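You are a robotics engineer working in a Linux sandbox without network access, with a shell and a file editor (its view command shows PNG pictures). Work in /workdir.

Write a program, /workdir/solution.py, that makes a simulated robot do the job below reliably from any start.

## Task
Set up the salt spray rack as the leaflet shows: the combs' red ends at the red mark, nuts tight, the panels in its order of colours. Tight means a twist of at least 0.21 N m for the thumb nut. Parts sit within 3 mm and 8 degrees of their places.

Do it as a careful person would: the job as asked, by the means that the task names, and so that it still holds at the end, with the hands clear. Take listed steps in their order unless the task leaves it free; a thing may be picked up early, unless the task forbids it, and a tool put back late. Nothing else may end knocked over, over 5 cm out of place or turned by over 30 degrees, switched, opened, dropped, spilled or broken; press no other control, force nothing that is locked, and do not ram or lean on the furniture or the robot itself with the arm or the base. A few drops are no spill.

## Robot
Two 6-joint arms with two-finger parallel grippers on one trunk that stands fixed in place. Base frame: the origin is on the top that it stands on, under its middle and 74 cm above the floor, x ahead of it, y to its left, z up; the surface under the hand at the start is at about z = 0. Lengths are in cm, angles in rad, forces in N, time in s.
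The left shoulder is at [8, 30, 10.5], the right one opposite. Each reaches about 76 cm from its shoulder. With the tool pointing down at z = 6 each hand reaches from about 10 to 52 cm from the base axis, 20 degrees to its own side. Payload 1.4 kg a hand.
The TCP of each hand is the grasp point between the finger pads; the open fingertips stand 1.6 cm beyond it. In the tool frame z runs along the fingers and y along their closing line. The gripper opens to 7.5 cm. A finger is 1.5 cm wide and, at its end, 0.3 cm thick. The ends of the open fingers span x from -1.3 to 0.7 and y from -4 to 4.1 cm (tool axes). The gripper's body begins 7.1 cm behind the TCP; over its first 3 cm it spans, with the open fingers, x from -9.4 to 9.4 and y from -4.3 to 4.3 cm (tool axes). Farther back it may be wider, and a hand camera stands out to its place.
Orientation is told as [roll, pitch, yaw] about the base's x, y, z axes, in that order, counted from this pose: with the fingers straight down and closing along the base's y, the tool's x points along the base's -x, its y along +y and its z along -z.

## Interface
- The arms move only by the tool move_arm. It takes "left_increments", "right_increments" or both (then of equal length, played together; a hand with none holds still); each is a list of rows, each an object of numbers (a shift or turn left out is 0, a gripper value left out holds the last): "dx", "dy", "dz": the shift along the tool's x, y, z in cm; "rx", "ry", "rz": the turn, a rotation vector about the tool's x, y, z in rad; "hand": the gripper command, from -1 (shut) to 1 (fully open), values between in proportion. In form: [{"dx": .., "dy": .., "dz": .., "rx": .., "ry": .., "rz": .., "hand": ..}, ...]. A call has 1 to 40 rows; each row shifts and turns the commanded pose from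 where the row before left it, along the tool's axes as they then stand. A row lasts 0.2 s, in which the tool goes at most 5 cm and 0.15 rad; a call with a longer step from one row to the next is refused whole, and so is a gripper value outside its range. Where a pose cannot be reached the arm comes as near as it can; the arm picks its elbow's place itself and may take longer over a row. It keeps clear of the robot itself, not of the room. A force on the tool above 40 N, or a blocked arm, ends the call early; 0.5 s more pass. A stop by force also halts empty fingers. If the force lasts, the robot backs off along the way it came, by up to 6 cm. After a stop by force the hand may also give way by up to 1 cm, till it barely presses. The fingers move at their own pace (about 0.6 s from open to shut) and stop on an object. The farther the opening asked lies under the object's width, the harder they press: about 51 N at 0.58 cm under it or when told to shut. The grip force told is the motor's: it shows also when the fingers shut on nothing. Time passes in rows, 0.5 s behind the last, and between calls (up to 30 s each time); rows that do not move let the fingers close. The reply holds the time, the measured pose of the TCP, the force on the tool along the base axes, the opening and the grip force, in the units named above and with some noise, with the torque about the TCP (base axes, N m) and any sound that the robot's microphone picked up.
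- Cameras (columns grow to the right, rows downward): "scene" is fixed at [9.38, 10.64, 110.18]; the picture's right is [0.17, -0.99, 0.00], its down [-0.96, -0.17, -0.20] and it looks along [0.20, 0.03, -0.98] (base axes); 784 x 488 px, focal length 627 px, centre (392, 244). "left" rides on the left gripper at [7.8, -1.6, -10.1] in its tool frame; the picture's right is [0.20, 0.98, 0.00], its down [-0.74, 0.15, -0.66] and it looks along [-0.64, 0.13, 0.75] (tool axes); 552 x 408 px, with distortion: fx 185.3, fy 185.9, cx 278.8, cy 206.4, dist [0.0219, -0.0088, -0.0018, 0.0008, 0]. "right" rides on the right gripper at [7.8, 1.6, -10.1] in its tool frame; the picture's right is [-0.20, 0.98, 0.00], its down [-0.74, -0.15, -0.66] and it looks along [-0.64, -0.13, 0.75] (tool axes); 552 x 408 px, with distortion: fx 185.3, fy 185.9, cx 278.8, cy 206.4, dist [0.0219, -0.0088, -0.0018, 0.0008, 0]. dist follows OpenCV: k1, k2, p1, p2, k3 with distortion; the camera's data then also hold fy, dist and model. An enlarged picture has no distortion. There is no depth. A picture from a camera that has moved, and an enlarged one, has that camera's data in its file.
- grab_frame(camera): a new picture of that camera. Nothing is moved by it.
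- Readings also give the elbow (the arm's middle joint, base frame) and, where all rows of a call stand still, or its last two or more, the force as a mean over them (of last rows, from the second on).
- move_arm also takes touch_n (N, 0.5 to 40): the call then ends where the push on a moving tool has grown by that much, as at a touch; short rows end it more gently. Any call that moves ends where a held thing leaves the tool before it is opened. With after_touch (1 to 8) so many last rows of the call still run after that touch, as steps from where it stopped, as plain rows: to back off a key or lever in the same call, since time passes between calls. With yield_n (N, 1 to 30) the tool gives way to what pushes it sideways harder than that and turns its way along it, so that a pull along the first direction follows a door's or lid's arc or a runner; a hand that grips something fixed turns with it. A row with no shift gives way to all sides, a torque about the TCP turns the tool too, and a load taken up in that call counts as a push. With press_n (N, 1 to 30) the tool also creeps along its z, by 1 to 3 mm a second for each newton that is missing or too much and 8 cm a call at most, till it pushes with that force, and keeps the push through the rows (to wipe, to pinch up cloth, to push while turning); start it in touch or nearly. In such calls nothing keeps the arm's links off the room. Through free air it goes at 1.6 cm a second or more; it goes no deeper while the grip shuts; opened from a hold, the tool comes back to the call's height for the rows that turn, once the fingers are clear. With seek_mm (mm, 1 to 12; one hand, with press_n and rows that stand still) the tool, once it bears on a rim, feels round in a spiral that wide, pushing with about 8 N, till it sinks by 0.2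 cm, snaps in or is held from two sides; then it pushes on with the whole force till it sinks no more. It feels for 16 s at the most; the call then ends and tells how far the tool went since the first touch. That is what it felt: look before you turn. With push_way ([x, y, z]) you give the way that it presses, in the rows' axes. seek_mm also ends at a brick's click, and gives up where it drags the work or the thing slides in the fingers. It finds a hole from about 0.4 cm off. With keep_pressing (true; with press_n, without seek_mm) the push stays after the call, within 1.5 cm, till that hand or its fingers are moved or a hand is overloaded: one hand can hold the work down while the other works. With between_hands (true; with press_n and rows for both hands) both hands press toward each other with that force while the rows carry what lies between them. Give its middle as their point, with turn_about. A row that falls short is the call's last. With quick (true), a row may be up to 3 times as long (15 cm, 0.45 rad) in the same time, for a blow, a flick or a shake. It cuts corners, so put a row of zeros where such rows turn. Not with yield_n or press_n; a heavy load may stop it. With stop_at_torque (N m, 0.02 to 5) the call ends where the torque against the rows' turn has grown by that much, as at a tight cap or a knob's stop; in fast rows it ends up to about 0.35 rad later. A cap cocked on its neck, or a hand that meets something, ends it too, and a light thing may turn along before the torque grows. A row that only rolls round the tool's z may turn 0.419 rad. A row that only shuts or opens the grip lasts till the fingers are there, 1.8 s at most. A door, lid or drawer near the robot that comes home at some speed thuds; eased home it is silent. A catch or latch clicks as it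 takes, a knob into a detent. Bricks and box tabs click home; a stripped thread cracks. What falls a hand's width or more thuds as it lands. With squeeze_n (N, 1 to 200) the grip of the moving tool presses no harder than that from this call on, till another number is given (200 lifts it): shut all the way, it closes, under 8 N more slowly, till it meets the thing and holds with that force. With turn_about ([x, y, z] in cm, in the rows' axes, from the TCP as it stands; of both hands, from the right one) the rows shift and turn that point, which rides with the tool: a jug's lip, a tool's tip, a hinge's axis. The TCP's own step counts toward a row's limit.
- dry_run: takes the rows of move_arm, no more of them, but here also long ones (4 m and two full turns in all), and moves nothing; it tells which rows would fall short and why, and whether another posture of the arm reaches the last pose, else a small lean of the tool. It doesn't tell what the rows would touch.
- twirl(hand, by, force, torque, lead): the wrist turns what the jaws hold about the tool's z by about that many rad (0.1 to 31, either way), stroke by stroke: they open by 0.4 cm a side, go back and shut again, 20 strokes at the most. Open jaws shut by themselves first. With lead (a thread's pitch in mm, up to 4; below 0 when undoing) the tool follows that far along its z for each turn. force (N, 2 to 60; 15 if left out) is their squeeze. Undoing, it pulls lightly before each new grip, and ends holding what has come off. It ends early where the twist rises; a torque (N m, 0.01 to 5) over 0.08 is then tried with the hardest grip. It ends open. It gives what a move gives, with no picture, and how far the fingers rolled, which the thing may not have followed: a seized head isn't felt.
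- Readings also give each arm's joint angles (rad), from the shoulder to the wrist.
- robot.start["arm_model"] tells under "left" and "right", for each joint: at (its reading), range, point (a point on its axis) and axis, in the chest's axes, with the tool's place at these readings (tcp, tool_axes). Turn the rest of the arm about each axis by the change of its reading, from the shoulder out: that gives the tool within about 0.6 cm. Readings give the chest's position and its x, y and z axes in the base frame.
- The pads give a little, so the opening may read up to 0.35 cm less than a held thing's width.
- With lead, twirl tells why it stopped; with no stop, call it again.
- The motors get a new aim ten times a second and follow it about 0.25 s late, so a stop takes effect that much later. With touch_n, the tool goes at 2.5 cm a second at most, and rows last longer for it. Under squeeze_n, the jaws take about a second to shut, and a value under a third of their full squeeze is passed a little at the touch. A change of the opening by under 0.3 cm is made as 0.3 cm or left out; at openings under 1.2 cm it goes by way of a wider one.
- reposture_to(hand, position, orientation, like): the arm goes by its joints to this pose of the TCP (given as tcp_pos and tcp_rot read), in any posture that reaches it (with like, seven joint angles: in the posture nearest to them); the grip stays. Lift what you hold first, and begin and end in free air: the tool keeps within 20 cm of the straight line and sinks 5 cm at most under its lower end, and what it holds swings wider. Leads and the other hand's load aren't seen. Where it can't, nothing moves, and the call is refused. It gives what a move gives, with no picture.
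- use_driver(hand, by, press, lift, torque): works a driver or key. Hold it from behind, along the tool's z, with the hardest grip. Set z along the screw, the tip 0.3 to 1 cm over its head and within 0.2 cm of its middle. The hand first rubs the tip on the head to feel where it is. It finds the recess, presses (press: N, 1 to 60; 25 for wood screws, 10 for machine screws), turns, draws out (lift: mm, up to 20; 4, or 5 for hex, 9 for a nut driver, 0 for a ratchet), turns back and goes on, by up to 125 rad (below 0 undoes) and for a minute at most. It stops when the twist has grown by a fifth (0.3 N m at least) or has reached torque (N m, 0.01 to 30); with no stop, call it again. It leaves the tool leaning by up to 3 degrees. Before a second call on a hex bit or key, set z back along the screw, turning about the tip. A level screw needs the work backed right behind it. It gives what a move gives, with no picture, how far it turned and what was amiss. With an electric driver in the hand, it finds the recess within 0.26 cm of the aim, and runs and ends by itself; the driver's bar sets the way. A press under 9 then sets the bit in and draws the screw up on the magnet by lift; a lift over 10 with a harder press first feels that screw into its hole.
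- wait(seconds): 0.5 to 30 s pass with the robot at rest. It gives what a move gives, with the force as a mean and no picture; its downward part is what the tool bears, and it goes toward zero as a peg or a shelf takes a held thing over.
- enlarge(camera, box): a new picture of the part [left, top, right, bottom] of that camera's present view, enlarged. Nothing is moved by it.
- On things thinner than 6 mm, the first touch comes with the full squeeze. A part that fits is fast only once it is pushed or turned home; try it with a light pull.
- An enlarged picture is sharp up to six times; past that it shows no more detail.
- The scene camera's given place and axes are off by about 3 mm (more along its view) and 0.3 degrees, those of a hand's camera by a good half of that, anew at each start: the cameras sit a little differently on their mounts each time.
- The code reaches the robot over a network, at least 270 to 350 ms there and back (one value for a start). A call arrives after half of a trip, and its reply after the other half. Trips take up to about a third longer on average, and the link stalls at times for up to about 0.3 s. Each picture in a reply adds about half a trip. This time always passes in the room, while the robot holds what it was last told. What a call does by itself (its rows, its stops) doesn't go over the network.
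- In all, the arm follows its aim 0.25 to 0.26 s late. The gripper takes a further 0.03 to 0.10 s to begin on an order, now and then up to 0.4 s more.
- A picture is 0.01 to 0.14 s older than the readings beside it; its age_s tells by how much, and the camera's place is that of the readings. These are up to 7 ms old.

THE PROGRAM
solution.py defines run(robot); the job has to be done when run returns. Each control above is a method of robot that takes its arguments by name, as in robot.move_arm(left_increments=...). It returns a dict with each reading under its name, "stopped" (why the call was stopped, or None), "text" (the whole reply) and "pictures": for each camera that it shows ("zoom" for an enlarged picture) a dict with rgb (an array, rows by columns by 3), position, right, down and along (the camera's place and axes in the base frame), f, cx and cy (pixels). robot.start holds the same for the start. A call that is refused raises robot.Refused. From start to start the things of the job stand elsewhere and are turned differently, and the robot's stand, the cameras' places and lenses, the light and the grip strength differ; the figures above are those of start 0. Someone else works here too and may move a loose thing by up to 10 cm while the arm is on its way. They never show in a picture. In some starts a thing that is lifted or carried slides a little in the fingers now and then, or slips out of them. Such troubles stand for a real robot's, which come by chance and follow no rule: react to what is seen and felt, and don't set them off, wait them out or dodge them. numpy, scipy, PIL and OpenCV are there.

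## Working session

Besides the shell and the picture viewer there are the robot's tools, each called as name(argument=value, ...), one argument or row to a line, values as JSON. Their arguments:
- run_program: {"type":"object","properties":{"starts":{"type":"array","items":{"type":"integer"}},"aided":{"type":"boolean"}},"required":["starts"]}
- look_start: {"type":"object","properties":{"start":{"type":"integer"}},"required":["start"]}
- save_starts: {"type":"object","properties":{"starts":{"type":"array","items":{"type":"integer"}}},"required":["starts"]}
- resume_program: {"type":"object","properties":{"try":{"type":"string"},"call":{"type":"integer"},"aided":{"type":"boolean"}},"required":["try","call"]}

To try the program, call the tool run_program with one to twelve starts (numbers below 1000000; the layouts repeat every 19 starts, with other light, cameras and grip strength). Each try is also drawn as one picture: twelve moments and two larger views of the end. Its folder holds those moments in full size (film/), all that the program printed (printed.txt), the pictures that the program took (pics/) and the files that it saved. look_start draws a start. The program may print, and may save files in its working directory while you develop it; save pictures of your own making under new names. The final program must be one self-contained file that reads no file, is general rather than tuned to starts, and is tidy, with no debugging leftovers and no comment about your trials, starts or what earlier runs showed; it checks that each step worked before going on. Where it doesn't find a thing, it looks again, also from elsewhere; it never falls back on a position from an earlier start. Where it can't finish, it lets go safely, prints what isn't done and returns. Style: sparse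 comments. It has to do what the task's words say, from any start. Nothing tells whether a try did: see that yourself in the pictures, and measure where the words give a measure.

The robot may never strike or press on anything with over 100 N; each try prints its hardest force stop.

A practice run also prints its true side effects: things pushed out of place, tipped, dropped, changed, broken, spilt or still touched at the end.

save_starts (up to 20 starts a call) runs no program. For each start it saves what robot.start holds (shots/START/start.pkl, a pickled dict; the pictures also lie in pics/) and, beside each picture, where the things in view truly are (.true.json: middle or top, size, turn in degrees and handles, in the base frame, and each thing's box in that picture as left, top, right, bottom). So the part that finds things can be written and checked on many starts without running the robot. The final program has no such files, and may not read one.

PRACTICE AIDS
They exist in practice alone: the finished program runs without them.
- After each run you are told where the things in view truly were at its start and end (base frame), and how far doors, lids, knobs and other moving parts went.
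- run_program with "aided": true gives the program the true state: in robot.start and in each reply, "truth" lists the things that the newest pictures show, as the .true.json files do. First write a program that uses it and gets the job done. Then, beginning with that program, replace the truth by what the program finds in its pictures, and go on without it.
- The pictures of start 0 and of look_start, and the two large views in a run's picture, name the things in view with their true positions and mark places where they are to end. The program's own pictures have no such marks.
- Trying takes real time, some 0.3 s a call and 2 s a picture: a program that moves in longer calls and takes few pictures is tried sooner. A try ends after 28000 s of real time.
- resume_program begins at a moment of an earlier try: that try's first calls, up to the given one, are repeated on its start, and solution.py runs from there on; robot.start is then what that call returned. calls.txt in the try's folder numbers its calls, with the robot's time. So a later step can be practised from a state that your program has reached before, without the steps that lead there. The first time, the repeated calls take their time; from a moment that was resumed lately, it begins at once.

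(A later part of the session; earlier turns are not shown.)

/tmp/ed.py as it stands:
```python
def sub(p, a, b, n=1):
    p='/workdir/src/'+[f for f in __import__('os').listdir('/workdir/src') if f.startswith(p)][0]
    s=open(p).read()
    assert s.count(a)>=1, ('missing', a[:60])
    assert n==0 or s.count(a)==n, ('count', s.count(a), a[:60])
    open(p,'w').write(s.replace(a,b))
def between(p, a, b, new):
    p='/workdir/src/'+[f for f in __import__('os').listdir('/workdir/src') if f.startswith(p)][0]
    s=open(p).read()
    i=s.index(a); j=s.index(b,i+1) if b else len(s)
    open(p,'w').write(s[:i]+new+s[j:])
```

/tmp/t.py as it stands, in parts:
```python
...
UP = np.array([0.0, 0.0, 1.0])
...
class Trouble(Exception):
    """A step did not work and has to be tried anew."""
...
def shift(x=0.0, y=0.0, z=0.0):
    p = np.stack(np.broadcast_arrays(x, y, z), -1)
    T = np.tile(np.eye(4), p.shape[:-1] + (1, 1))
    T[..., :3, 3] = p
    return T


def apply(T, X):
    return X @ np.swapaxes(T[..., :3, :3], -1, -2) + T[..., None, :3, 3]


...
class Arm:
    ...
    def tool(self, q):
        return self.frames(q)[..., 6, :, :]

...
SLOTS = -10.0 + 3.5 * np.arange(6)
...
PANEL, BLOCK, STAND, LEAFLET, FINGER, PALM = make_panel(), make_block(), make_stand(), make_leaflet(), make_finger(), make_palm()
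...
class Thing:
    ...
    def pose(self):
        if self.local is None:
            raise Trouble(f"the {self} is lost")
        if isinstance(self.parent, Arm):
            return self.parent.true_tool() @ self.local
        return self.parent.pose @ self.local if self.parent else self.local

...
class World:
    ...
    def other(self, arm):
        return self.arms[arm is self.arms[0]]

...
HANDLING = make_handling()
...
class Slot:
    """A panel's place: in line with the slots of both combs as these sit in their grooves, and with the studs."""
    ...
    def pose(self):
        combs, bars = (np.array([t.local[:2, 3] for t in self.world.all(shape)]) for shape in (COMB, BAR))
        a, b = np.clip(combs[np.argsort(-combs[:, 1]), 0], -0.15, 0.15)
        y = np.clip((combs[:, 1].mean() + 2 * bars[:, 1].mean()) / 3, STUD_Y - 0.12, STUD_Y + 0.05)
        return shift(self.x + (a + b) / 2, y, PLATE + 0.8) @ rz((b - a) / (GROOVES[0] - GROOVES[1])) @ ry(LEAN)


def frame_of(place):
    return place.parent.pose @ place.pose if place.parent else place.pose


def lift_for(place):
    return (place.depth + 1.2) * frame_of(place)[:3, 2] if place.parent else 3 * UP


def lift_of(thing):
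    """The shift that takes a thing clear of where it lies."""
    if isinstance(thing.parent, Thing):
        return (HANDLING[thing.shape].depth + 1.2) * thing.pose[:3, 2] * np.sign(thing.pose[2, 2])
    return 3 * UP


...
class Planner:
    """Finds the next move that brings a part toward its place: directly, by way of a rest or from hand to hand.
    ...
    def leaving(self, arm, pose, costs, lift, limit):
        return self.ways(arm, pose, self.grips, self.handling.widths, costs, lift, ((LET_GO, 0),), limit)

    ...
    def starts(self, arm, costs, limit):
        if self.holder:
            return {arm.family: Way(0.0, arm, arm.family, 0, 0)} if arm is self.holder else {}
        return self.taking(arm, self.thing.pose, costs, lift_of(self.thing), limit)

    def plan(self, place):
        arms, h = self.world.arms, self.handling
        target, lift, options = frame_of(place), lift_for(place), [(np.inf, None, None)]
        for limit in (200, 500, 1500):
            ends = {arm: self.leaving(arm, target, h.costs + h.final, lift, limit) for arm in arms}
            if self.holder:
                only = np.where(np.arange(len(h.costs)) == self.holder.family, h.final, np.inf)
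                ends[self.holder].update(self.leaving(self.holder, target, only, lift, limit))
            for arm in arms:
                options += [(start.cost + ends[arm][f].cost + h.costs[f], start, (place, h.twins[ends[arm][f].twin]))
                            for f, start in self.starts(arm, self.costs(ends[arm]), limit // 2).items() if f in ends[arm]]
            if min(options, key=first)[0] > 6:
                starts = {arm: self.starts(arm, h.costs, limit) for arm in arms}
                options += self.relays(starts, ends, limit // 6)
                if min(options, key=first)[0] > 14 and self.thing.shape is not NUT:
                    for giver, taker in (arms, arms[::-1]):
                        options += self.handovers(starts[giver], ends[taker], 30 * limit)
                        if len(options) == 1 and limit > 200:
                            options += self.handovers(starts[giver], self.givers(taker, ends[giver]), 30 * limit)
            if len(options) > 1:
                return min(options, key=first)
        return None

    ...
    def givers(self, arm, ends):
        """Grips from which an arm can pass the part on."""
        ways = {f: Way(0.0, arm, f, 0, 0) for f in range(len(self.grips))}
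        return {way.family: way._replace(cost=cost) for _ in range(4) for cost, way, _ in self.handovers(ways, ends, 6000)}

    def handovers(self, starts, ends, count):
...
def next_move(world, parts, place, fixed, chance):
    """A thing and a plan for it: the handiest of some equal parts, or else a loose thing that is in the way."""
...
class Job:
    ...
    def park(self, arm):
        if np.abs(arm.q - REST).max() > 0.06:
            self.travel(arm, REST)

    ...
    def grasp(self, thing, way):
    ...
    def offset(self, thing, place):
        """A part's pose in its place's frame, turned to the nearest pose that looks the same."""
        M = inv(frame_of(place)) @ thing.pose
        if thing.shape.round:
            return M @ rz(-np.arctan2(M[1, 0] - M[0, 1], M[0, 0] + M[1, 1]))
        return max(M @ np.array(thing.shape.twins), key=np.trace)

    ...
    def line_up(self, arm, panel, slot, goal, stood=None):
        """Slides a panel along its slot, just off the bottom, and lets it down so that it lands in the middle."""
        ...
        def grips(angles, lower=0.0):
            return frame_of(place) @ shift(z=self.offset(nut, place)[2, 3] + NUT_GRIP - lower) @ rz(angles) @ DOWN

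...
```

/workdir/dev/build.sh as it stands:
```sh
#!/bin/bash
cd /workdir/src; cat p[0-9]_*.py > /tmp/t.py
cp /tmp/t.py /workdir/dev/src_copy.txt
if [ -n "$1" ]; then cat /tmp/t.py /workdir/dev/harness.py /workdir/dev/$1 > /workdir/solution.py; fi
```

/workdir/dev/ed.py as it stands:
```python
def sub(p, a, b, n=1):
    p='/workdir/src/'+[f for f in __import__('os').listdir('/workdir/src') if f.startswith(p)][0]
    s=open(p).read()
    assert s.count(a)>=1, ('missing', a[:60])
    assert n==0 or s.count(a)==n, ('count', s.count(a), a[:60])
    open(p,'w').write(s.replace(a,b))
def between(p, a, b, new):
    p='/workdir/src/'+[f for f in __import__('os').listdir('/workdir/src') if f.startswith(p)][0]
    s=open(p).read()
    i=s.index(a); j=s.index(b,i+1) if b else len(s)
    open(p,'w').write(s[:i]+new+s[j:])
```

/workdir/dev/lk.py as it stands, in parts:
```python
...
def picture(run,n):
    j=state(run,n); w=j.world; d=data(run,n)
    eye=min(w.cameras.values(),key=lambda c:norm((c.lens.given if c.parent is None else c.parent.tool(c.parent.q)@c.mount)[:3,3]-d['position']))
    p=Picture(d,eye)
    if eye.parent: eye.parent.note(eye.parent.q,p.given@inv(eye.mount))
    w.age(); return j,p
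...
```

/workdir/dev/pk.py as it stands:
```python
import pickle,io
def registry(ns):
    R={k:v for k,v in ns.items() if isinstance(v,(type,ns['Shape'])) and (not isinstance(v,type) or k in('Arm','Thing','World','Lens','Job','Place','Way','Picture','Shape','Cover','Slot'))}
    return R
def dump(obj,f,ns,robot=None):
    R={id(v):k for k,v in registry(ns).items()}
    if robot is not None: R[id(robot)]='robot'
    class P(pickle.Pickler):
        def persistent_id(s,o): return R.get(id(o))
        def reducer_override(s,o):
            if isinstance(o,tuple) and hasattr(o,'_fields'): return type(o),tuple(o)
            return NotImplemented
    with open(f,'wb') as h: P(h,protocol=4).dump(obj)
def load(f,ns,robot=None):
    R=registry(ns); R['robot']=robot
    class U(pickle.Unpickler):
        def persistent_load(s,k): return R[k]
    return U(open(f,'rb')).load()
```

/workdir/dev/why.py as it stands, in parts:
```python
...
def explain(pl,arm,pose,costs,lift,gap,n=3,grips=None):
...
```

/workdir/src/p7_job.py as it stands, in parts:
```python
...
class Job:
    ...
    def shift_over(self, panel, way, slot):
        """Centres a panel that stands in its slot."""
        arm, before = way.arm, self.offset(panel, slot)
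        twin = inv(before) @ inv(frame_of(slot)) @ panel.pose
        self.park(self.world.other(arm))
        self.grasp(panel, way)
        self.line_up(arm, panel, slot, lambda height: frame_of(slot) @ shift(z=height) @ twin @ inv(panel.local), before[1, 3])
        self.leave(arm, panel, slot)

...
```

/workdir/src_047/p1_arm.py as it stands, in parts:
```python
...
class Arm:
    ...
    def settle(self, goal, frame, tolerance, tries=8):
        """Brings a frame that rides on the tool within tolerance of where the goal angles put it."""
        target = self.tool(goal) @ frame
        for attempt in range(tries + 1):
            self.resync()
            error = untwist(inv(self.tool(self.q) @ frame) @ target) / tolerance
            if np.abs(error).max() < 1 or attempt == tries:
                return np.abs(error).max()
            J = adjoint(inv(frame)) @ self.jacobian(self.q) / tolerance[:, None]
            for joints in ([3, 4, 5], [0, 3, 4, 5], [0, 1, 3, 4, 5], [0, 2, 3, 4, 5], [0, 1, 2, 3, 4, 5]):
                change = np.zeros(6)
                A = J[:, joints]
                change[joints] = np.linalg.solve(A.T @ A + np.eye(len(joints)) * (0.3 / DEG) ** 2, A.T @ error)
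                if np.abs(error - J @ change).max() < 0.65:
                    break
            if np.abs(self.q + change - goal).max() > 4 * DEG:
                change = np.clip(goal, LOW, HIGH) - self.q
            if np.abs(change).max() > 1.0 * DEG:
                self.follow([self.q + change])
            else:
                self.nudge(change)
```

```bash
cd /workdir/dev && cat > /tmp/f.py <<'EOF'
from ed import *
sub('p7','''        arm, before = way.arm, self.offset(panel, slot)
        twin = inv(before) @ inv(frame_of(slot)) @ panel.pose
        self.park(self.world.other(arm))
        self.grasp(panel, way)
        self.line_up(arm, panel, slot, lambda height: frame_of(slot) @ shift(z=height) @ twin @ inv(panel.local), before[1, 3])
''','''        arm, stood = way.arm, self.offset(panel, slot)[1, 3]
        self.park(self.world.other(arm))
        self.grasp(panel, way)
        twin = inv(self.offset(panel, slot)) @ inv(frame_of(slot)) @ panel.pose
        self.line_up(arm, panel, slot, lambda height: frame_of(slot) @ shift(z=height) @ twin @ inv(panel.local), stood)
''')
sub('p1','''        target = self.tool(goal) @ frame
''','''        if np.abs(goal - self.q).max() > 0.4:
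            raise Trouble(f"the {self.name} arm is far from its goal")
        target = self.tool(goal) @ frame
''')
EOF
python /tmp/f.py; ls /workdir/runs 2>/dev/null | tail -5; ls /workdir; cat lg.sh; cat tr2.py | head -60
```

```text
048_start2
048_start4
048_start6
048_start7
048_start9
dev
pics
runs
shots
solution.py
src
src_047
start0
view
worlds
#!/bin/bash
# lg.sh RUN FROM TO [extra-exclude]
awk -v a=$2 -v b=$3 '$1>=a && $1<=b' /workdir/runs/$1/log.txt | grep -v "${4:- glide\| open\| shut\| look \| park}" | sed -E 's/ +/ /g; s/place\([a-z]+ \[[^]]*\]\)//; s/ sd .*//; s/\[ /[/g; s/ \]/]/g' | cut -c1-${W:-150}
import numpy as np,sys
T={
40:([29.6,44.6,29.0,16.9],[31.6,30.7,27.1,30.8],[29.4,38.9,29.4,35.4,29.3,31.9,29.4,28.4,29.3,24.9,29.0,21.4]),
42:([27.0,35.7,27.6,8.0],[29.4,21.9,25.1,21.8],[27.1,30.0,27.1,26.5,27.4,23.0,27.4,19.5,27.4,16.0,27.4,12.5]),
43:([29.4,45.6,29.8,18.0],[27.4,31.8,31.7,31.9],[29.6,39.9,29.5,36.4,29.5,32.9,29.5,29.4,29.6,25.9,29.7,22.4]),
45:([18.8,-10.6,17.9,-38.2],[16.2,-24.3,20.6,-24.5],[18.8,-16.3,18.5,-19.8,18.6,-23.3,18.5,-26.8,18.3,-30.3,18.2,-33.8]),
47:([21.6,46.3,20.4,18.9],[23.2,32.5,18.8,32.6],[21.4,40.7,21.3,37.2,21.1,33.7,21.0,30.2,20.9,26.7,20.8,23.2]),
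49:([21.2,-5.6,25.5,-32.8],[21.2,-19.5,25.6,-18.9],[22.0,-11.2,22.6,-14.6,23.1,-18.1,23.8,-21.5,25.7,-26.8,24.9,-28.5]),
52:([26.9,35.6,27.5,8.0],[29.4,21.8,25.1,21.7],[27.0,29.9,27.1,26.4,27.1,22.9,27.3,19.4,27.4,15.9,27.4,12.4]),
53:([23.1,-19.6,24.2,7.9],[25.9,-5.8,21.5,-5.7],[23.3,-13.9,23.6,-10.4,23.6,-6.9,23.9,-3.4,23.9,0.1,24.2,3.6]),
54:([23.1,-16.9,25.0,10.5],[21.8,-3.0,26.2,-3.3],[23.6,-11.3,23.8,-7.8,24.0,-4.3,24.3,-0.8,24.5,2.7,24.8,6.2]),
60:([24.2,23.7,19.8,-3.5],[24.2,9.8,19.9,10.5],[23.4,18.2,22.8,14.7,22.1,11.3,21.6,7.8,21.0,4.4,20.5,0.9]),
63:([26.6,36.5,28.0,9.0],[25.1,22.7,29.4,22.9],[26.9,30.9,27.0,27.4,27.3,23.9,27.4,20.4,27.6,16.9,27.8,13.4])}
def lateral(t):
    b,c,p=[np.reshape(v,(-1,2)) for v in t]
    ex=(b[1]-b[0])/np.linalg.norm(b[1]-b[0]); ey=np.array([-ex[1],ex[0]]); o=(b.mean(0)+c.mean(0))/2
    return (p-o)@ey
if __name__=='__main__':
    for s in T: print(s,lateral(T[s]).round(2))
    print(np.mean([lateral(T[s]) for s in T if s!=49]),np.std([lateral(T[s]) for s in T if s!=49]))
```

```bash
cd /workdir/runs; for s in 0 2 4 6 7 9 10 11 13 15 16 17; do echo "== $s"; grep -E "BEFORE|AFTER" 048_start$s/log.txt | sed -E 's/ +/ /g' | cut -c1-90; done; cat /workdir/dev/harness.py | head -90
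```

```text
== 0
== 2
 850 1317s BEFORE red panel19 [-0.08 0.13 -0. ]
 877 1351s BEFORE green panel17 [-0.17 -0.16 0.16]
 923 1421s AFTER silver panel16 [-0.07 0.04 0.02]
 923 1421s AFTER red panel19 [-0.06 -0.04 0.01]
 923 1421s AFTER black panel15 [-0.08 0.09 0.04]
 923 1421s AFTER green panel17 [-0.05 0.01 0.02]
== 4
 801 1212s BEFORE red panel14 [-0.06 -0.12 0.01]
 879 1312s BEFORE black panel18 [-0.04 0.05 0.03]
== 6
1201 1906s AFTER blue panel15 [-0.19 -0.28 0.35]
== 7
== 9
 753 1142s BEFORE gold panel14 [-0.07 0.13 -0.02]
 778 1174s BEFORE green panel17 [-0.23 -0.14 0.24]
 856 1315s AFTER silver panel16 [-0.12 0.09 -0.03]
 856 1315s AFTER gold panel14 [-0.07 -0.13 -0.02]
 856 1315s AFTER blue panel18 [-0.1 0.05 0.01]
 856 1315s AFTER green panel17 None
== 10
 784 1145s BEFORE gold panel14 [-0.05 0.04 0.05]
 885 1256s BEFORE black panel15 [-0.06 -0.01 0.05]
== 11
== 13
 864 1230s BEFORE gold panel19 [-0.05 0.02 -0.02]
 882 1253s BEFORE black panel18 [-0.05 -0.06 0. ]
 918 1306s AFTER silver panel17 [-0.03 0.06 -0.02]
 918 1306s AFTER gold panel19 [-0.04 0.04 -0.01]
 918 1306s AFTER blue panel15 [-0.05 0.28 -0.01]
 918 1306s AFTER black panel18 [-0.06 -0.06 0.08]
 918 1306s AFTER green panel16 [-0.04 0.02 -0.02]
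== 15
2276 3971s AFTER black panel18 [0.05 0.06 0.95]
== 16
 808 1248s BEFORE blue panel18 [-0.04 -0.08 -0.01]
 830 1277s BEFORE green panel17 [-0.07 -0.2 -0.02]
 875 1340s AFTER silver panel16 [-0.07 -0.18 0.01]
 875 1340s AFTER blue panel18 [-0.05 -0.07 0.01]
 875 1340s AFTER black panel15 [-0.04 -0.1 0. ]
 875 1340s AFTER green panel17 [-0.06 -0.05 -0.03]
== 17
 797 1216s BEFORE red panel14 [-0.05 0.11 -0.01]
 818 1244s BEFORE blue panel15 [-0.08 0. 0.16]

# ======== development harness ========
import sys as _sys, time as _time, traceback as _tb, functools as _ft, os as _os, pickle as _pickle
_sys.path.insert(0, '/workdir/dev')
import pk as _pk
np.set_printoptions(precision=2, suppress=True, linewidth=200)
_LOG = open('log.txt', 'a', buffering=1); _os.makedirs('st', exist_ok=True)
class _Proxy:
    def __init__(s, robot, n=0): s._r, s.n, s.t, s.start, s.Refused, s.job, s.truth, s.last = robot, n, robot.start.get('t', 0), robot.start, robot.Refused, None, None, None
    def __getattr__(s, name):
        f = getattr(s._r, name)
        def call(**k):
            if name in ('grab_frame', 'enlarge') and s.job is not None and DUMP_LOOKS:
                w = s.job.world; P = w.P; w.P = P.astype(np.float32); _pk.dump(s.job, f'st/look{s.n+1}.pkl', globals(), s); w.P = P
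            s.n += 1
            try: r = f(**k)
            except s.Refused as e: log('REFUSED', name, e); raise
            s.t = r.get('t', s.t); s.last = r
            if r.get('truth'): s.truth = r['truth']
            if name == 'dry_run' and 'short' in r['text']: log('DRY', r['text'][:160])
            if name == 'reposture_to': log('resync', k['hand'])
            if r.get('stopped'): log('STOPPED', name, r['stopped'])
            for line in r['text'].split('\n'):
                if 'sound' in line or 'heard' in line or 'microphone' in line: log('SOUND', line[:200])
            return r
        return call
_R = None; _DEPTH = [0]; DUMP_LOOKS = True
def _s(x):
    if isinstance(x, Thing): return f'{x}{_R.job.world.things.index(x)}' if x.shape else x.name
    if isinstance(x, Arm): return x.name
    if isinstance(x, Way): return f'way({x.cost:.1f} {x.arm.name} f{x.family} t{x.twin} o{x.opening:.1f})'
    if isinstance(x, (Place, Slot)): return f'place({x.parent} {x.pose[:3,3]})'
    if isinstance(x, Shape): return x.name
    if isinstance(x, dict): return '{' + ' '.join(f'{_s(k)}:{_s(v)}' for k, v in x.items() if v is not None) + '}'
    if isinstance(x, np.ndarray): return str(x) if x.size < 7 else (str(x[:3, 3]) if x.shape == (4, 4) else '.')
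    if isinstance(x, (list, tuple)): return '[' + ' '.join(map(_s, x[:6])) + ']'
    if isinstance(x, float): return f'{x:.2f}'
    return '.' if callable(x) or isinstance(x, Picture) else str(x)
def log(*a): print(f'{_R.n:4d} {_R.t:5.0f}s', ' ' * _DEPTH[0], *map(_s, a), file=_LOG)
def trace(cls, names, before=True, after=None, save=False):
    for name in names.split():
        def wrap(f, name=name):
            @_ft.wraps(f)
            def g(self, *a, **k):
                if save: _pk.dump(_R.job, f'st/job{_R.n}.pkl', globals(), _R)
                if before: log(name + ('*' if save else ''), *a)
                _DEPTH[0] += before
                try: r = f(self, *a, **k)
                except Trouble as e: _DEPTH[0] -= before; log(name, 'TROUBLE', e); raise
                _DEPTH[0] -= before
                if after: after(name, self, a, r)
                return r
            return g
        if hasattr(cls, name): setattr(cls, name, wrap(getattr(cls, name)))
def _off(name, job, a, r):
    arm, thing, place = a[:3]
    if thing.known:
        d = untwist(job.offset(thing, place)); M, H = job.world.relative(thing, place.parent); sd = np.sqrt(np.abs(np.diag(H @ job.world.P @ H.T)))
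        log(' =', name, r, d[:3], d[3:] / DEG, 'sd', sd[:3], sd[3:] / DEG)
trace(Job, 'deliver survey colour_order inspect', save=True)
trace(Job, 'pick insert set_down hand_over screw tighten', save=True)
trace(Job, 'grasp check_hold let_go enter push_home draw_out bring leave recover look_at park line_up find_again seek_fallen seek_panel shift_over look_again')
trace(Job, 'watch', False, _off)
trace(Job, 'look', False, lambda n, j, a, r: log('look', a[0], 'zoom' if len(a) > 1 and a[1] is not None else '', r))
trace(Job, 'travel glide', False, lambda n, j, a, r: log(n, a[0], a[0].true_tool(), (a[0].q / DEG).round()))
def _h(n, j, a, r):
    d = untwist(j.offset(a[0], a[1])); f = _sys._getframe(2)
    if f.f_code.co_name == 'enter' and 'if self.inside(' in _SRC[f.f_lineno - 1]: log(' touch %.2f' % (j.heights(a[0], a[1]).max() - a[1].depth), d[:3], d[3:] / DEG, 'aim', f.f_locals['aim'], f.f_locals['aimed'])
_SRC = open('/workdir/dev/src_copy.txt').read().split('\n')
trace(Job, 'inside', False, _h)
trace(Arm, 'wiggle')
trace(World, 'search_home', False, lambda n, w, a, r: r and log('found at home', a[1], a[1].pose))
trace(World, 'forget')
trace(World, 'search_tipped', False, lambda n, w, a, r: log('tipped', r, *([a[1], a[1].parent, apply(a[1].pose, 5 * UP[None])[0], 'up', a[1].pose[:3, 2], 'n', a[1].pose[:3, 0]] if r else [])))
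trace(Job, 'touching', False, lambda n, j, a, r: log(' seen', r))
trace(Job, 'twist_on', False, lambda n, j, a, r: log('stroke', a[2], r))
trace(Arm, 'settle', False, lambda n, arm, a, r: log(n, r))
trace(Arm, 'shut open', False, lambda n, arm, a, r: log(n, a[0], '->', arm.width))
trace(World, 'search', False, lambda n, w, a, r: r and log('found', a[1], a[1].pose))
trace(Planner, 'plan', False, lambda n, p, a, r: log('plan', p.thing, r))
def begin(robot, state=None):
    global _R
    _R = _Proxy(robot)
    if state:
        _R.n = int(state.split('/')[-1].replace('job', '').replace('look', '').split('.')[0]) - ('/look' in state); _R.job = _pk.load(state, globals(), _R)
        _R.job.world.P = _R.job.world.P.astype(float)
        for o, d in [(t, dict(home=(None, None))) for t in _R.job.world.things] + [(_R.job, dict(turning=None)), (_R.job.world, dict(passing=False))] + [(a, dict(synced=True, barred=[], angles=robot.start[a.name + '_joint angles'])) for a in _R.job.arms]:
            for k, v in d.items(): o.__dict__.setdefault(k, v)
    else: _R.job = Job(_R)
    return _R.job
```

```bash
cd /workdir/runs; for s in 0 2 4 6 7 9 10 11 13 15 16 17; do echo "== $s"; grep -E "DROP|DONE|SKIPPED|tipped|forget|TROUBLE" 048_start$s/log.txt | grep -v "dropped" | sed -E 's/ +/ /g; s/\[ /[/g' | awk '{ $2=""; print }' | cut -c1-110 | uniq -f2 | head -48; done | cut -c1-120 > /tmp/o.txt; wc /tmp/o.txt; sed -n 1,130p /tmp/o.txt
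```

```text
  408  3657 19801 /tmp/o.txt
== 0
148  DROP green panel16 6 [6.29 -1.6 12.79]
151  forget green panel16
163  tipped True green panel16 None [31.85 56.47 -0.01] up [-0.85 -0.53 0. ] n [-0.01 0.01 -1. ]
252  DONE green panel16 5
270  DROP black panel18 4 [2.42 0.18 9.94]
273  forget black panel18
285  tipped True black panel18 None [34.51 51.47 0.03] up [0.91 0.42 0. ] n [0. 0.01 -1. ]
310  SKIPPED black panel18
327  DROP blue panel15 1 [1.82 -0.06 5.17]
330  forget blue panel15
342  tipped True blue panel15 None [23.23 51.89 4.42] up [0.36 -0.6 0.71] n [0.2 -0.7 -0.69]
440  DONE blue panel15 1
458  DROP gold panel19 1 [1.62 -0.38 4.79]
461  forget gold panel19
473  tipped True gold panel19 None [31.18 34.32 1.75] up [0.58 -0.79 0.18] n [-0.05 -0.25 -0.97]
477  forget cylinder6
490  grasp TROUBLE the fingers missed the gold panel
502  forget gold panel19
502  grasp TROUBLE the gold panel is not where it was
514  tipped True gold panel19 None [32.36 35.65 1.32] up [-0.63 0.77 -0.13] n [-0.03 -0.19 -0.98]
528  grasp TROUBLE the fingers missed the gold panel
533  forget gold panel19
533  grasp TROUBLE the gold panel is not where it was
545  tipped True gold panel19 None [34.58 38.37 1.13] up [-0.8 0.59 -0.05] n [-0.02 -0.11 -0.99]
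647  DONE gold panel19 5
665  DROP red panel14 2 [1.98 0.04 7.12]
668  forget red panel14
680  tipped True red panel14 None [24.9 61.96 0.04] up [-0.99 0.12 0.01] n [-0.01 0. -1. ]
775  enter TROUBLE the red panel does not go into its place
1244  glide TROUBLE the right arm would fall short
1244  SKIPPED red panel14
== 2
146  DROP green panel17 7 [6.1 -4.35 12.79]
149  forget green panel17
161  tipped True green panel17 None [35.63 53.94 0.05] up [0.96 -0.28 -0. ] n [-0. 0.01 -1. ]
235  DONE green panel17 3
251  DROP black panel15 0 [-0.2 -0.29 3.52]
256  travel TROUBLE the left arm was stopped: stopped in row 5 (left hand): the held thing left the tool; the 
256  bring TROUBLE the left arm was stopped: stopped in row 5 (left hand): the held thing left the tool; the c
256  insert TROUBLE the left arm was stopped: stopped in row 5 (left hand): the held thing left the tool; the 
257  forget black panel15
270  tipped True black panel15 block2 [21.26 55.73 5.73] up [0.01 -0.04 1. ] n [-0.42 0.91 0.04]
348  DONE black panel15 2
367  DROP blue panel18 2 [5.07 2.3 10.09]
370  forget blue panel18
382  tipped False
390  tipped True blue panel18 None [28.53 58.14 0.14] up [0.59 -0.81 0. ] n [0.01 0. -1. ]
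410  forget blue panel18
422  tipped True blue panel18 None [28.56 58.15 0.18] up [-0.59 0.81 0.01] n [0. 0.01 -1. ]
427  SKIPPED blue panel18
443  DROP gold panel14 1 [0.7 -0.66 4.82]
446  forget gold panel14
458  tipped True gold panel14 None [29.36 49.38 3.13] up [-0.41 0.78 -0.47] n [0.15 -0.45 -0.88]
508  SKIPPED gold panel14
525  DROP red panel19 5 [2.84 -2.59 11.62]
528  forget red panel19
540  tipped True red panel19 None [26.33 63.62 0.44] up [0.83 -0.55 0.04] n [0.03 -0.03 -1. ]
578  grasp TROUBLE the fingers do not get round the red panel
696  DONE red panel19 2
714  DROP silver panel16 2 [1.3 2.56 10.23]
717  forget silver panel16
729  tipped False
836  DONE silver panel16 1
== 4
179  grasp TROUBLE the fingers do not get round the comb
200  grasp TROUBLE the comb is not where it was
229  DROP green panel16 2 [0.38 -0.21 7.16]
232  forget green panel16
244  tipped True green panel16 None [28.53 54.75 7.17] up [0.15 -0.38 0.91] n [0.31 -0.86 -0.41]
283  DONE green panel16 1
301  DROP black panel18 0 [-0.01 0.01 4.01]
304  forget black panel18
316  tipped True black panel18 None [29.38 49.36 5.93] up [-0.02 0.04 1. ] n [-0.33 0.94 -0.04]
365  DONE black panel18 1
382  DROP blue panel15 2 [2.65 -0.55 9.85]
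385  forget blue panel15
397  tipped True blue panel15 None [36.07 56.19 0.18] up [0.46 -0.89 -0.01] n [0.01 0.01 -1. ]
474  DONE blue panel15 1
492  DROP gold panel19 4 [3.79 1.01 12.89]
495  forget gold panel19
507  tipped True gold panel19 None [35.12 53.49 0.34] up [-0.28 0.96 -0. ] n [-0. -0. -1.]
532  SKIPPED gold panel19
551  DROP red panel14 7 [10.46 -7.41 15.88]
554  forget red panel14
566  tipped True red panel14 None [41.45 56.9 0.3 ] up [0.85 -0.53 -0.02] n [-0.02 -0. -1. ]
661  DONE red panel14 1
678  DROP silver panel17 4 [3.96 -3.95 13.82]
681  forget silver panel17
693  tipped False
697  tipped True silver panel17 None [43.51 48.1 0.38] up [0.98 -0.19 -0.03] n [-0.03 0.01 -1. ]
785  DONE silver panel17 1
879  glide TROUBLE out of reach of the left arm
886  grasp TROUBLE the black panel is not where it was
892  forget base1
893  inspect TROUBLE the base is lost
== 6
9  forget stand13
110  travel TROUBLE the left arm was stopped: stopped in row 10 (left hand): the held thing left the tool; the
110  bring TROUBLE the left arm was stopped: stopped in row 10 (left hand): the held thing left the tool; the 
110  insert TROUBLE the left arm was stopped: stopped in row 10 (left hand): the held thing left the tool; the
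111  forget comb7
202  DROP green panel16 3 [4.92 1.23 12.32]
205  forget green panel16
217  tipped True green panel16 None [33.95 55. 0. ] up [-0.45 0.89 0. ] n [0.01 0.01 -1. ]
242  SKIPPED green panel16
258  DROP black panel18 5 [1.66 1.9 15.45]
261  forget black panel18
273  tipped False
281  tipped True black panel18 None [40.87 69.14 -0.66] up [0.63 0.76 -0.17] n [-0.13 -0.12 -0.98]
291  forget black panel18
303  tipped True black panel18 None [39.04 69.13 -0.02] up [0.76 -0.65 -0. ] n [0. 0.01 -1. ]
318  SKIPPED black panel18
334  DROP blue panel15 5 [5.83 -4.07 13.25]
337  forget blue panel15
349  tipped True blue panel15 None [35.55 54.55 0.4 ] up [0.89 -0.46 -0.01] n [-0.01 -0. -1. ]
368  travel TROUBLE the left arm was stopped: stopped in row 7 (left hand): the held thing left the tool; the 
368  hand_over TROUBLE the left arm was stopped: stopped in row 7 (left hand): the held thing left the tool; t
369  forget blue panel15
382  tipped True blue panel15 None [37.27 57.03 0.34] up [0.87 -0.49 -0.03] n [-0.04 -0.01 -1. ]
480  DONE blue panel15 2
499  DROP gold panel19 1 [1.21 -0.32 4.59]
502  forget gold panel19
514  tipped True gold panel19 None [34.83 42.31 2.05] up [0.62 -0.78 -0.11] n [-0.07 0.09 -0.99]
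530  grasp TROUBLE the fingers missed the gold panel
549  forget gold panel19
549  grasp TROUBLE the gold panel is not where it was
561  tipped True gold panel19 None [32.99 41.05 2.03] up [0.6 -0.79 -0.12] n [-0.07 0.09 -0.99]
577  grasp TROUBLE the fingers missed the gold panel
592  SKIPPED gold panel19
```

```bash
cd /workdir/dev; W=140 ./lg.sh 048_start0 163 310 ' glide\| open\| look \| park\|travel\|settle\|= watch\|find_again\|check_hold' | head -90; cat y21.py; cat why.py
```

```text
 163 243s tipped True green panel16 None [31.85 56.47 -0.01] up [-0.85 -0.53 0.] n [-0.01 0.01 -1.]
 163 243s plan green panel16 None
 163 243s plan green panel16 None
 163 243s look_at [36.1 59.11 -0.01] 8
 168 256s recover
 168 256s plan green panel16 None
 168 256s plan green panel16 None
 168 256s look_at [36.11 59.14 -0.05] 8
 173 266s recover
 173 266s plan green panel16 None
 173 266s plan green panel16 None
 173 266s look_at [36.1 59.07 0.02] 8
 178 277s recover
 178 277s plan green panel16 None
 178 277s plan green panel16 None
 178 277s look_at [36.08 59.09 0.06] 8
 183 290s recover
 183 290s plan green panel16 [24.59 way(2.0 left f546 t1 o7.5) [[24.57 5.21 18.41] way(0.0 right f21 t1 o2.2)]]
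 183 290s pick* green panel16 way(2.0 left f546 t1 o7.5)
 183 290s grasp green panel16 way(2.0 left f546 t1 o7.5)
 195 309s shut 200 -> 6.91
 198 312s plan green panel16 [22.72 way(0.0 left f546 t0 o0.0) [[34.17 -3.27 19.63] way(0.0 right f12 t0 o2.2)]]
 198 312s hand_over* green panel16 [34.17 -3.27 19.63] way(0.0 right f12 t0 o2.2)
 201 320s grasp green panel16 way(0.0 right f12 t0 o2.2)
 214 342s shut 200 -> 0.15
 214 342s let_go left green panel16
 220 352s plan green panel16 [1.99 way(0.0 right f12 t0 o0.0) [[0. 0. 0.]]]
 220 352s insert* green panel16  [0. 0. 0.]
 220 352s bring right green panel16  [0. 0. 0.]
 226 365s enter right green panel16  .
 235 377s touch -0.31 [0.14 -0. 2.23] [0.03 -0.73 -0.06] aim [0. 0.] [-0.04 0.03]
 235 377s push_home right green panel16  .
 238 381s line_up right green panel16  .
 247 391s leave right green panel16 
 248 392s let_go right green panel16
 252 396s DONE green panel16 5
 252 396s plan black panel18 [2.30 way(0.6 left f51 t1 o2.2) [[0. 0. 0.]]]
 252 396s deliver* [black panel18] 
 252 396s plan black panel18 [2.27 way(0.6 left f84 t0 o2.2) [[0. 0. 0.]]]
 252 396s pick* black panel18 way(0.6 left f84 t0 o2.2)
 254 402s grasp black panel18 way(0.6 left f84 t0 o2.2)
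 265 417s shut 200 -> 0.15
 268 420s plan black panel18 [1.68 way(0.0 left f84 t0 o0.0) [[0. 0. 0.]]]
 270 424s DROP black panel18 4 [2.42 0.18 9.94]
 272 426s shut 200 -> 0.00
 272 426s recover
 273 427s seek_fallen left black panel18
 273 427s forget black panel18
 273 427s seek_panel black panel18
 285 453s tipped True black panel18 None [34.51 51.47 0.03] up [0.91 0.42 0.] n [0. 0.01 -1.]
 285 453s plan black panel18 None
 285 453s look_at [29.98 49.36 0.01] 8
 290 465s recover
 290 465s plan black panel18 None
 290 465s look_at [30. 49.24 -0.06] 8
 295 474s recover
 295 474s plan black panel18 None
 295 474s look_at [29.93 49.28 0.06] 8
 300 483s recover
 300 483s plan black panel18 None
 300 483s look_at [29.93 49.3 0.06] 8
 305 492s recover
 305 492s plan black panel18 None
 305 492s look_at [29.93 49.29 0.04] 8
 310 501s SKIPPED black panel18
 310 501s plan blue panel15 [1.54 way(0.1 left f21 t1 o2.2) [[0. 0. 0.]]]
 310 501s deliver* [blue panel15] 
 310 501s plan blue panel15 [1.61 way(0.1 left f21 t1 o2.2) [[0. 0. 0.]]]
 310 501s pick* blue panel15 way(0.1 left f21 t1 o2.2)
 310 501s grasp blue panel15 way(0.1 left f21 t1 o2.2)
from lk import *
import time
run=sys.argv[1]; idx=int(sys.argv[2]); V=[]
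for n in map(int,sys.argv[3:]):
    j,p=picture(run,n); w=j.world; t=w.things[idx]
    if t.known: w.forget(t)
    w.review(p); V.append(View(w,p,t))
print(w.search_tipped(V,t), t.parent, apply(t.pose,5*UP[None]), t.pose[:3,2])
slot=Slot(w,SLOTS[j.order.index(t)])
for i in range(4):
    t0=time.time(); th,plan=next_move(w,[t],slot,list(j.placed),0.2+0.3*i)
    print(th,plan and (round(plan[0],1),plan[1].arm.name,plan[1].family,HANDLING[PANEL].grips[plan[1].family][:3,3].round(1),HANDLING[PANEL].widths[plan[1].family],type(plan[2][1]).__name__),'%.1fs'%(time.time()-t0))
h=HANDLING[PANEL]; pl=Planner(w,t,0.2)
print(inv(w.base.pose)@t.pose)
for arm in w.arms:
    ways=pl.starts(arm,h.costs,3000); print(arm.name,len(ways),[(h.grips[f][:3,3].round(1).tolist(),h.widths[f],round(v.cost,1),h.final[f]) for f,v in list(ways.items())[:6]])
    q,cost=strain(arm,(t.pose@h.twins)[:,None]@h.approaches,lift_of(t)); j_,i_=np.nonzero(np.isfinite(cost))
    if len(i_):
        cl=np.array([pl.rooms[arm].clearance(Q[j_,i_],1.5,np.minimum(h.spans[i_]+1.1,OPEN)) for Q in q])
        for k in np.argsort(-cl[:2].min(0))[:6]: print('   ',h.grips[i_[k]][:3,3].round(1),h.grips[i_[k]][:3,2].round(1),h.widths[i_[k]],cl[:,k].round(2))
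    e=pl.leaving(arm,frame_of(slot),h.costs+h.final,lift_for(slot),1500); print('  ends',len(e))
from viz import *
def why(world,room,q,opening):
    X=room.points(room.arm.true_frames(q[None]),opening); r=room.balls[:,3]; out={}
    h=X[...,2]-r; h=(h+np.abs(room.finger)*np.interp(h,(0.05,0.2,1.2),(0,0.7,0)))[0]; out[f'table@{room.balls[h.argmin(),:3].round(1).tolist()}']=h.min()
    keep=room.solids
    for t in [None]+world.known():
        room.solids=[]; room.add(FIXTURES if t is None else t.shape,np.eye(4) if t is None else t.pose)
        g=[room.gaps(X[:,i:i+1],r[i:i+1],3.0)[0] for i in range(len(r))]; i=int(np.argmin(g))
        if g[i]<1: out[f'{t.shape.name if t else "fix"}{world.things.index(t) if t else ""}@{room.balls[i,:3].round(1).tolist()}L{room.balls[i,4]:.0f}']=g[i]
    room.solids=keep
    out['own']=room.own_gap(q,opening)[0]
    return {k:round(float(v),2) for k,v in sorted(out.items(),key=lambda kv:kv[1]) if v<0.6}
def explain(pl,arm,pose,costs,lift,gap,n=3,grips=None):
    h=pl.handling; fam=np.flatnonzero(np.isfinite(costs)); poses=pose@h.twins; grips=pl.grips if grips is None else grips
    q,cost=strain(arm,poses[:,None]@grips[fam],lift); j,i=np.nonzero(np.isfinite(cost))
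    if not len(i): print('   ',arm.name,'none reachable'); return
    op=np.minimum(h.spans[fam[i]]+gap,OPEN)
    C=np.array([pl.rooms[arm].clearance(Q[j,i],1.5,op) for Q in q])
    for k in np.argsort(-C.min(0))[:n]:
        s=C[:,k].argmin(); T=arm.true_tool(q[s,j[k],i[k]])
        print('     ',arm.name,'fam',fam[i[k]],'clear',C[:,k],'q',(q[s,j[k],i[k]]/DEG).round(),'z',T[:3,2],why(pl.world,pl.rooms[arm],q[s,j[k],i[k]],op[k]))
```

```bash
cd /workdir/dev; export OMP_NUM_THREADS=1 OPENBLAS_NUM_THREADS=1; ./build.sh; cat lk.py | head -40; cat > y22.py <<'EOF'
from lk import *
from why import *
import time
run=sys.argv[1]; idx=int(sys.argv[2]); j,p=picture(run,int(sys.argv[3])); w=j.world; t=w.things[idx]
print(t,t.parent,apply(t.pose,5*UP[None]), t.pose[:3,2], t.pose[:3,0])
slot=Slot(w,SLOTS[j.order.index(t)]); h=HANDLING[PANEL]; pl=Planner(w,t,0.2)
S={};E={}
for arm in w.arms:
    ways=S[arm]=pl.starts(arm,h.costs,3000); print(arm.name,len(ways),[(int(f),h.grips[f][:3,3].round(1).tolist(),h.widths[f],round(v.cost,1),h.final[f]) for f,v in list(ways.items())[:6]])
    if not ways: explain(pl,arm,t.pose,h.costs,lift_of(t),1.1,4,h.approaches)
    E[arm]=pl.leaving(arm,frame_of(slot),h.costs+h.final,lift_for(slot),1500); print('  ends',len(E[arm]), 'wide',sum(h.widths[f]>1 for f in E[arm]))
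for giver,taker in (w.arms,w.arms[::-1]):
    t0=time.time(); print(giver.name,'handovers',[len(list(pl.handovers(S[giver],E[taker],45000))) for _ in range(2)],'%.1fs'%(time.time()-t0))
    t0=time.time(); G=pl.givers(taker,E[giver]); print('  givers',len(G),'double',len(list(pl.handovers(S[giver],G,45000))),'%.1fs'%(time.time()-t0))
for i in range(3):
    t0=time.time(); th,plan=next_move(w,[t],slot,list(j.placed),0.2+0.3*i)
    print(th,plan and (round(plan[0],1),plan[1].arm.name,plan[1].family,type(plan[2][1]).__name__),'%.1fs'%(time.time()-t0))
EOF
ls ../runs/048_start0/st | grep look | sed 's/look//;s/.pkl//' | sort -n | awk '$1>163 && $1<185 || $1>285 && $1<310' | tr '\n' ' '; python y22.py 048_start0 16 172;
```

```text
from viz import *
import pk,json,os
def state(run,n):
    j=pk.load(f'../runs/{run}/st/look{n}.pkl',vars(TT)); j.world.P=j.world.P.astype(float); return j
def data(run,n):
    L=sorted(glob.glob(f'../runs/{run}/pics/*.json')); base=int(open(f'../runs/{run}/calls.txt').readline().split()[0])
    looks=sorted(int(f.split('look')[-1][:-4]) for f in glob.glob(f'../runs/{run}/st/look*.pkl'))
    L=[f for f in L if not f.split('/')[-1].startswith('000')]; L.sort(key=lambda f:int(f.split('/')[-1].split('_')[0]))
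    f=L[len(L)-len(looks)+looks.index(n)]; d=json.load(open(f)); d['rgb']=cv2.imread(f[:-4]+'png')[:,:,::-1].copy(); return d
def picture(run,n):
    j=state(run,n); w=j.world; d=data(run,n)
    eye=min(w.cameras.values(),key=lambda c:norm((c.lens.given if c.parent is None else c.parent.tool(c.parent.q)@c.mount)[:3,3]-d['position']))
    p=Picture(d,eye)
    if eye.parent: eye.parent.note(eye.parent.q,p.given@inv(eye.mount))
    w.age(); return j,p
if __name__=='__main__':
    ims=[]; run=sys.argv[1]
    for a in sys.argv[2:]:
        raw=a.endswith('r'); n=int(a.rstrip('rb')); j,p=picture(run,n)
        if not raw and not a.endswith('b'): j.world.review(p)
        im=overlay(j.world,p,552/p.size[0]) if not raw else cv2.resize(p.rgb,None,fx=552/p.size[0],fy=552/p.size[0]); cv2.putText(im,a,(4,16),0,0.6,(255,255,0),2); ims.append(im)
    tile(ims,2)
167 168 172 173 177 178 182 183 289 290 294 295 299 300 304 305 309 green panel None [[31.89 56.46  0.09]] [-0.84 -0.54  0.03] [-0.04  0.   -1.  ]
left 0 []
      left fam 541 clear [0.  1.5 1.5] q [ 44.  36.  -9. -27.   1. -11.] z [-0.04  0.   -1.  ] {'table@[-0.6, -0.2, 1.5]': 0.0, 'panel16@[-0.6, 0.2, 1.5]L6': 0.25}
      left fam 546 clear [0.  1.5 1.5] q [ 44.  36.  -9. -27.   1. -11.] z [-0.04  0.   -1.  ] {'table@[-0.6, -0.2, 1.5]': 0.0, 'panel16@[-0.6, 0.2, 1.5]L6': 0.25}
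      left fam 565 clear [-0.01  1.5   1.5 ] q [ 46.  29.   3. -32.   1. -12.] z [-0.04  0.   -1.  ] {'panel17@[8.8, -1.7, -11.0]L6': -0.01, 'panel16@[-0.6, 0.2, 1.5]L6': 0.25, 'table@[-0.6, -0.2, 1.5]': 0.34}
      left fam 570 clear [-0.01  1.5   1.5 ] q [ 46.  29.   3. -32.   1. -12.] z [-0.04  0.   -1.  ] {'panel17@[8.8, -1.7, -11.0]L6': -0.01, 'panel16@[-0.6, 0.2, 1.5]L6': 0.25, 'table@[-0.6, -0.2, 1.5]': 0.34}
  ends 164 wide 46
right 0 []
    right none reachable
  ends 302 wide 10
left handovers [0, 0] 0.0s
  givers 9 double 0 0.3s
right handovers [0, 0] 0.0s
  givers 7 double 0 0.3s
green panel None 3.7s
green panel None 3.6s
green panel None 3.6s
```

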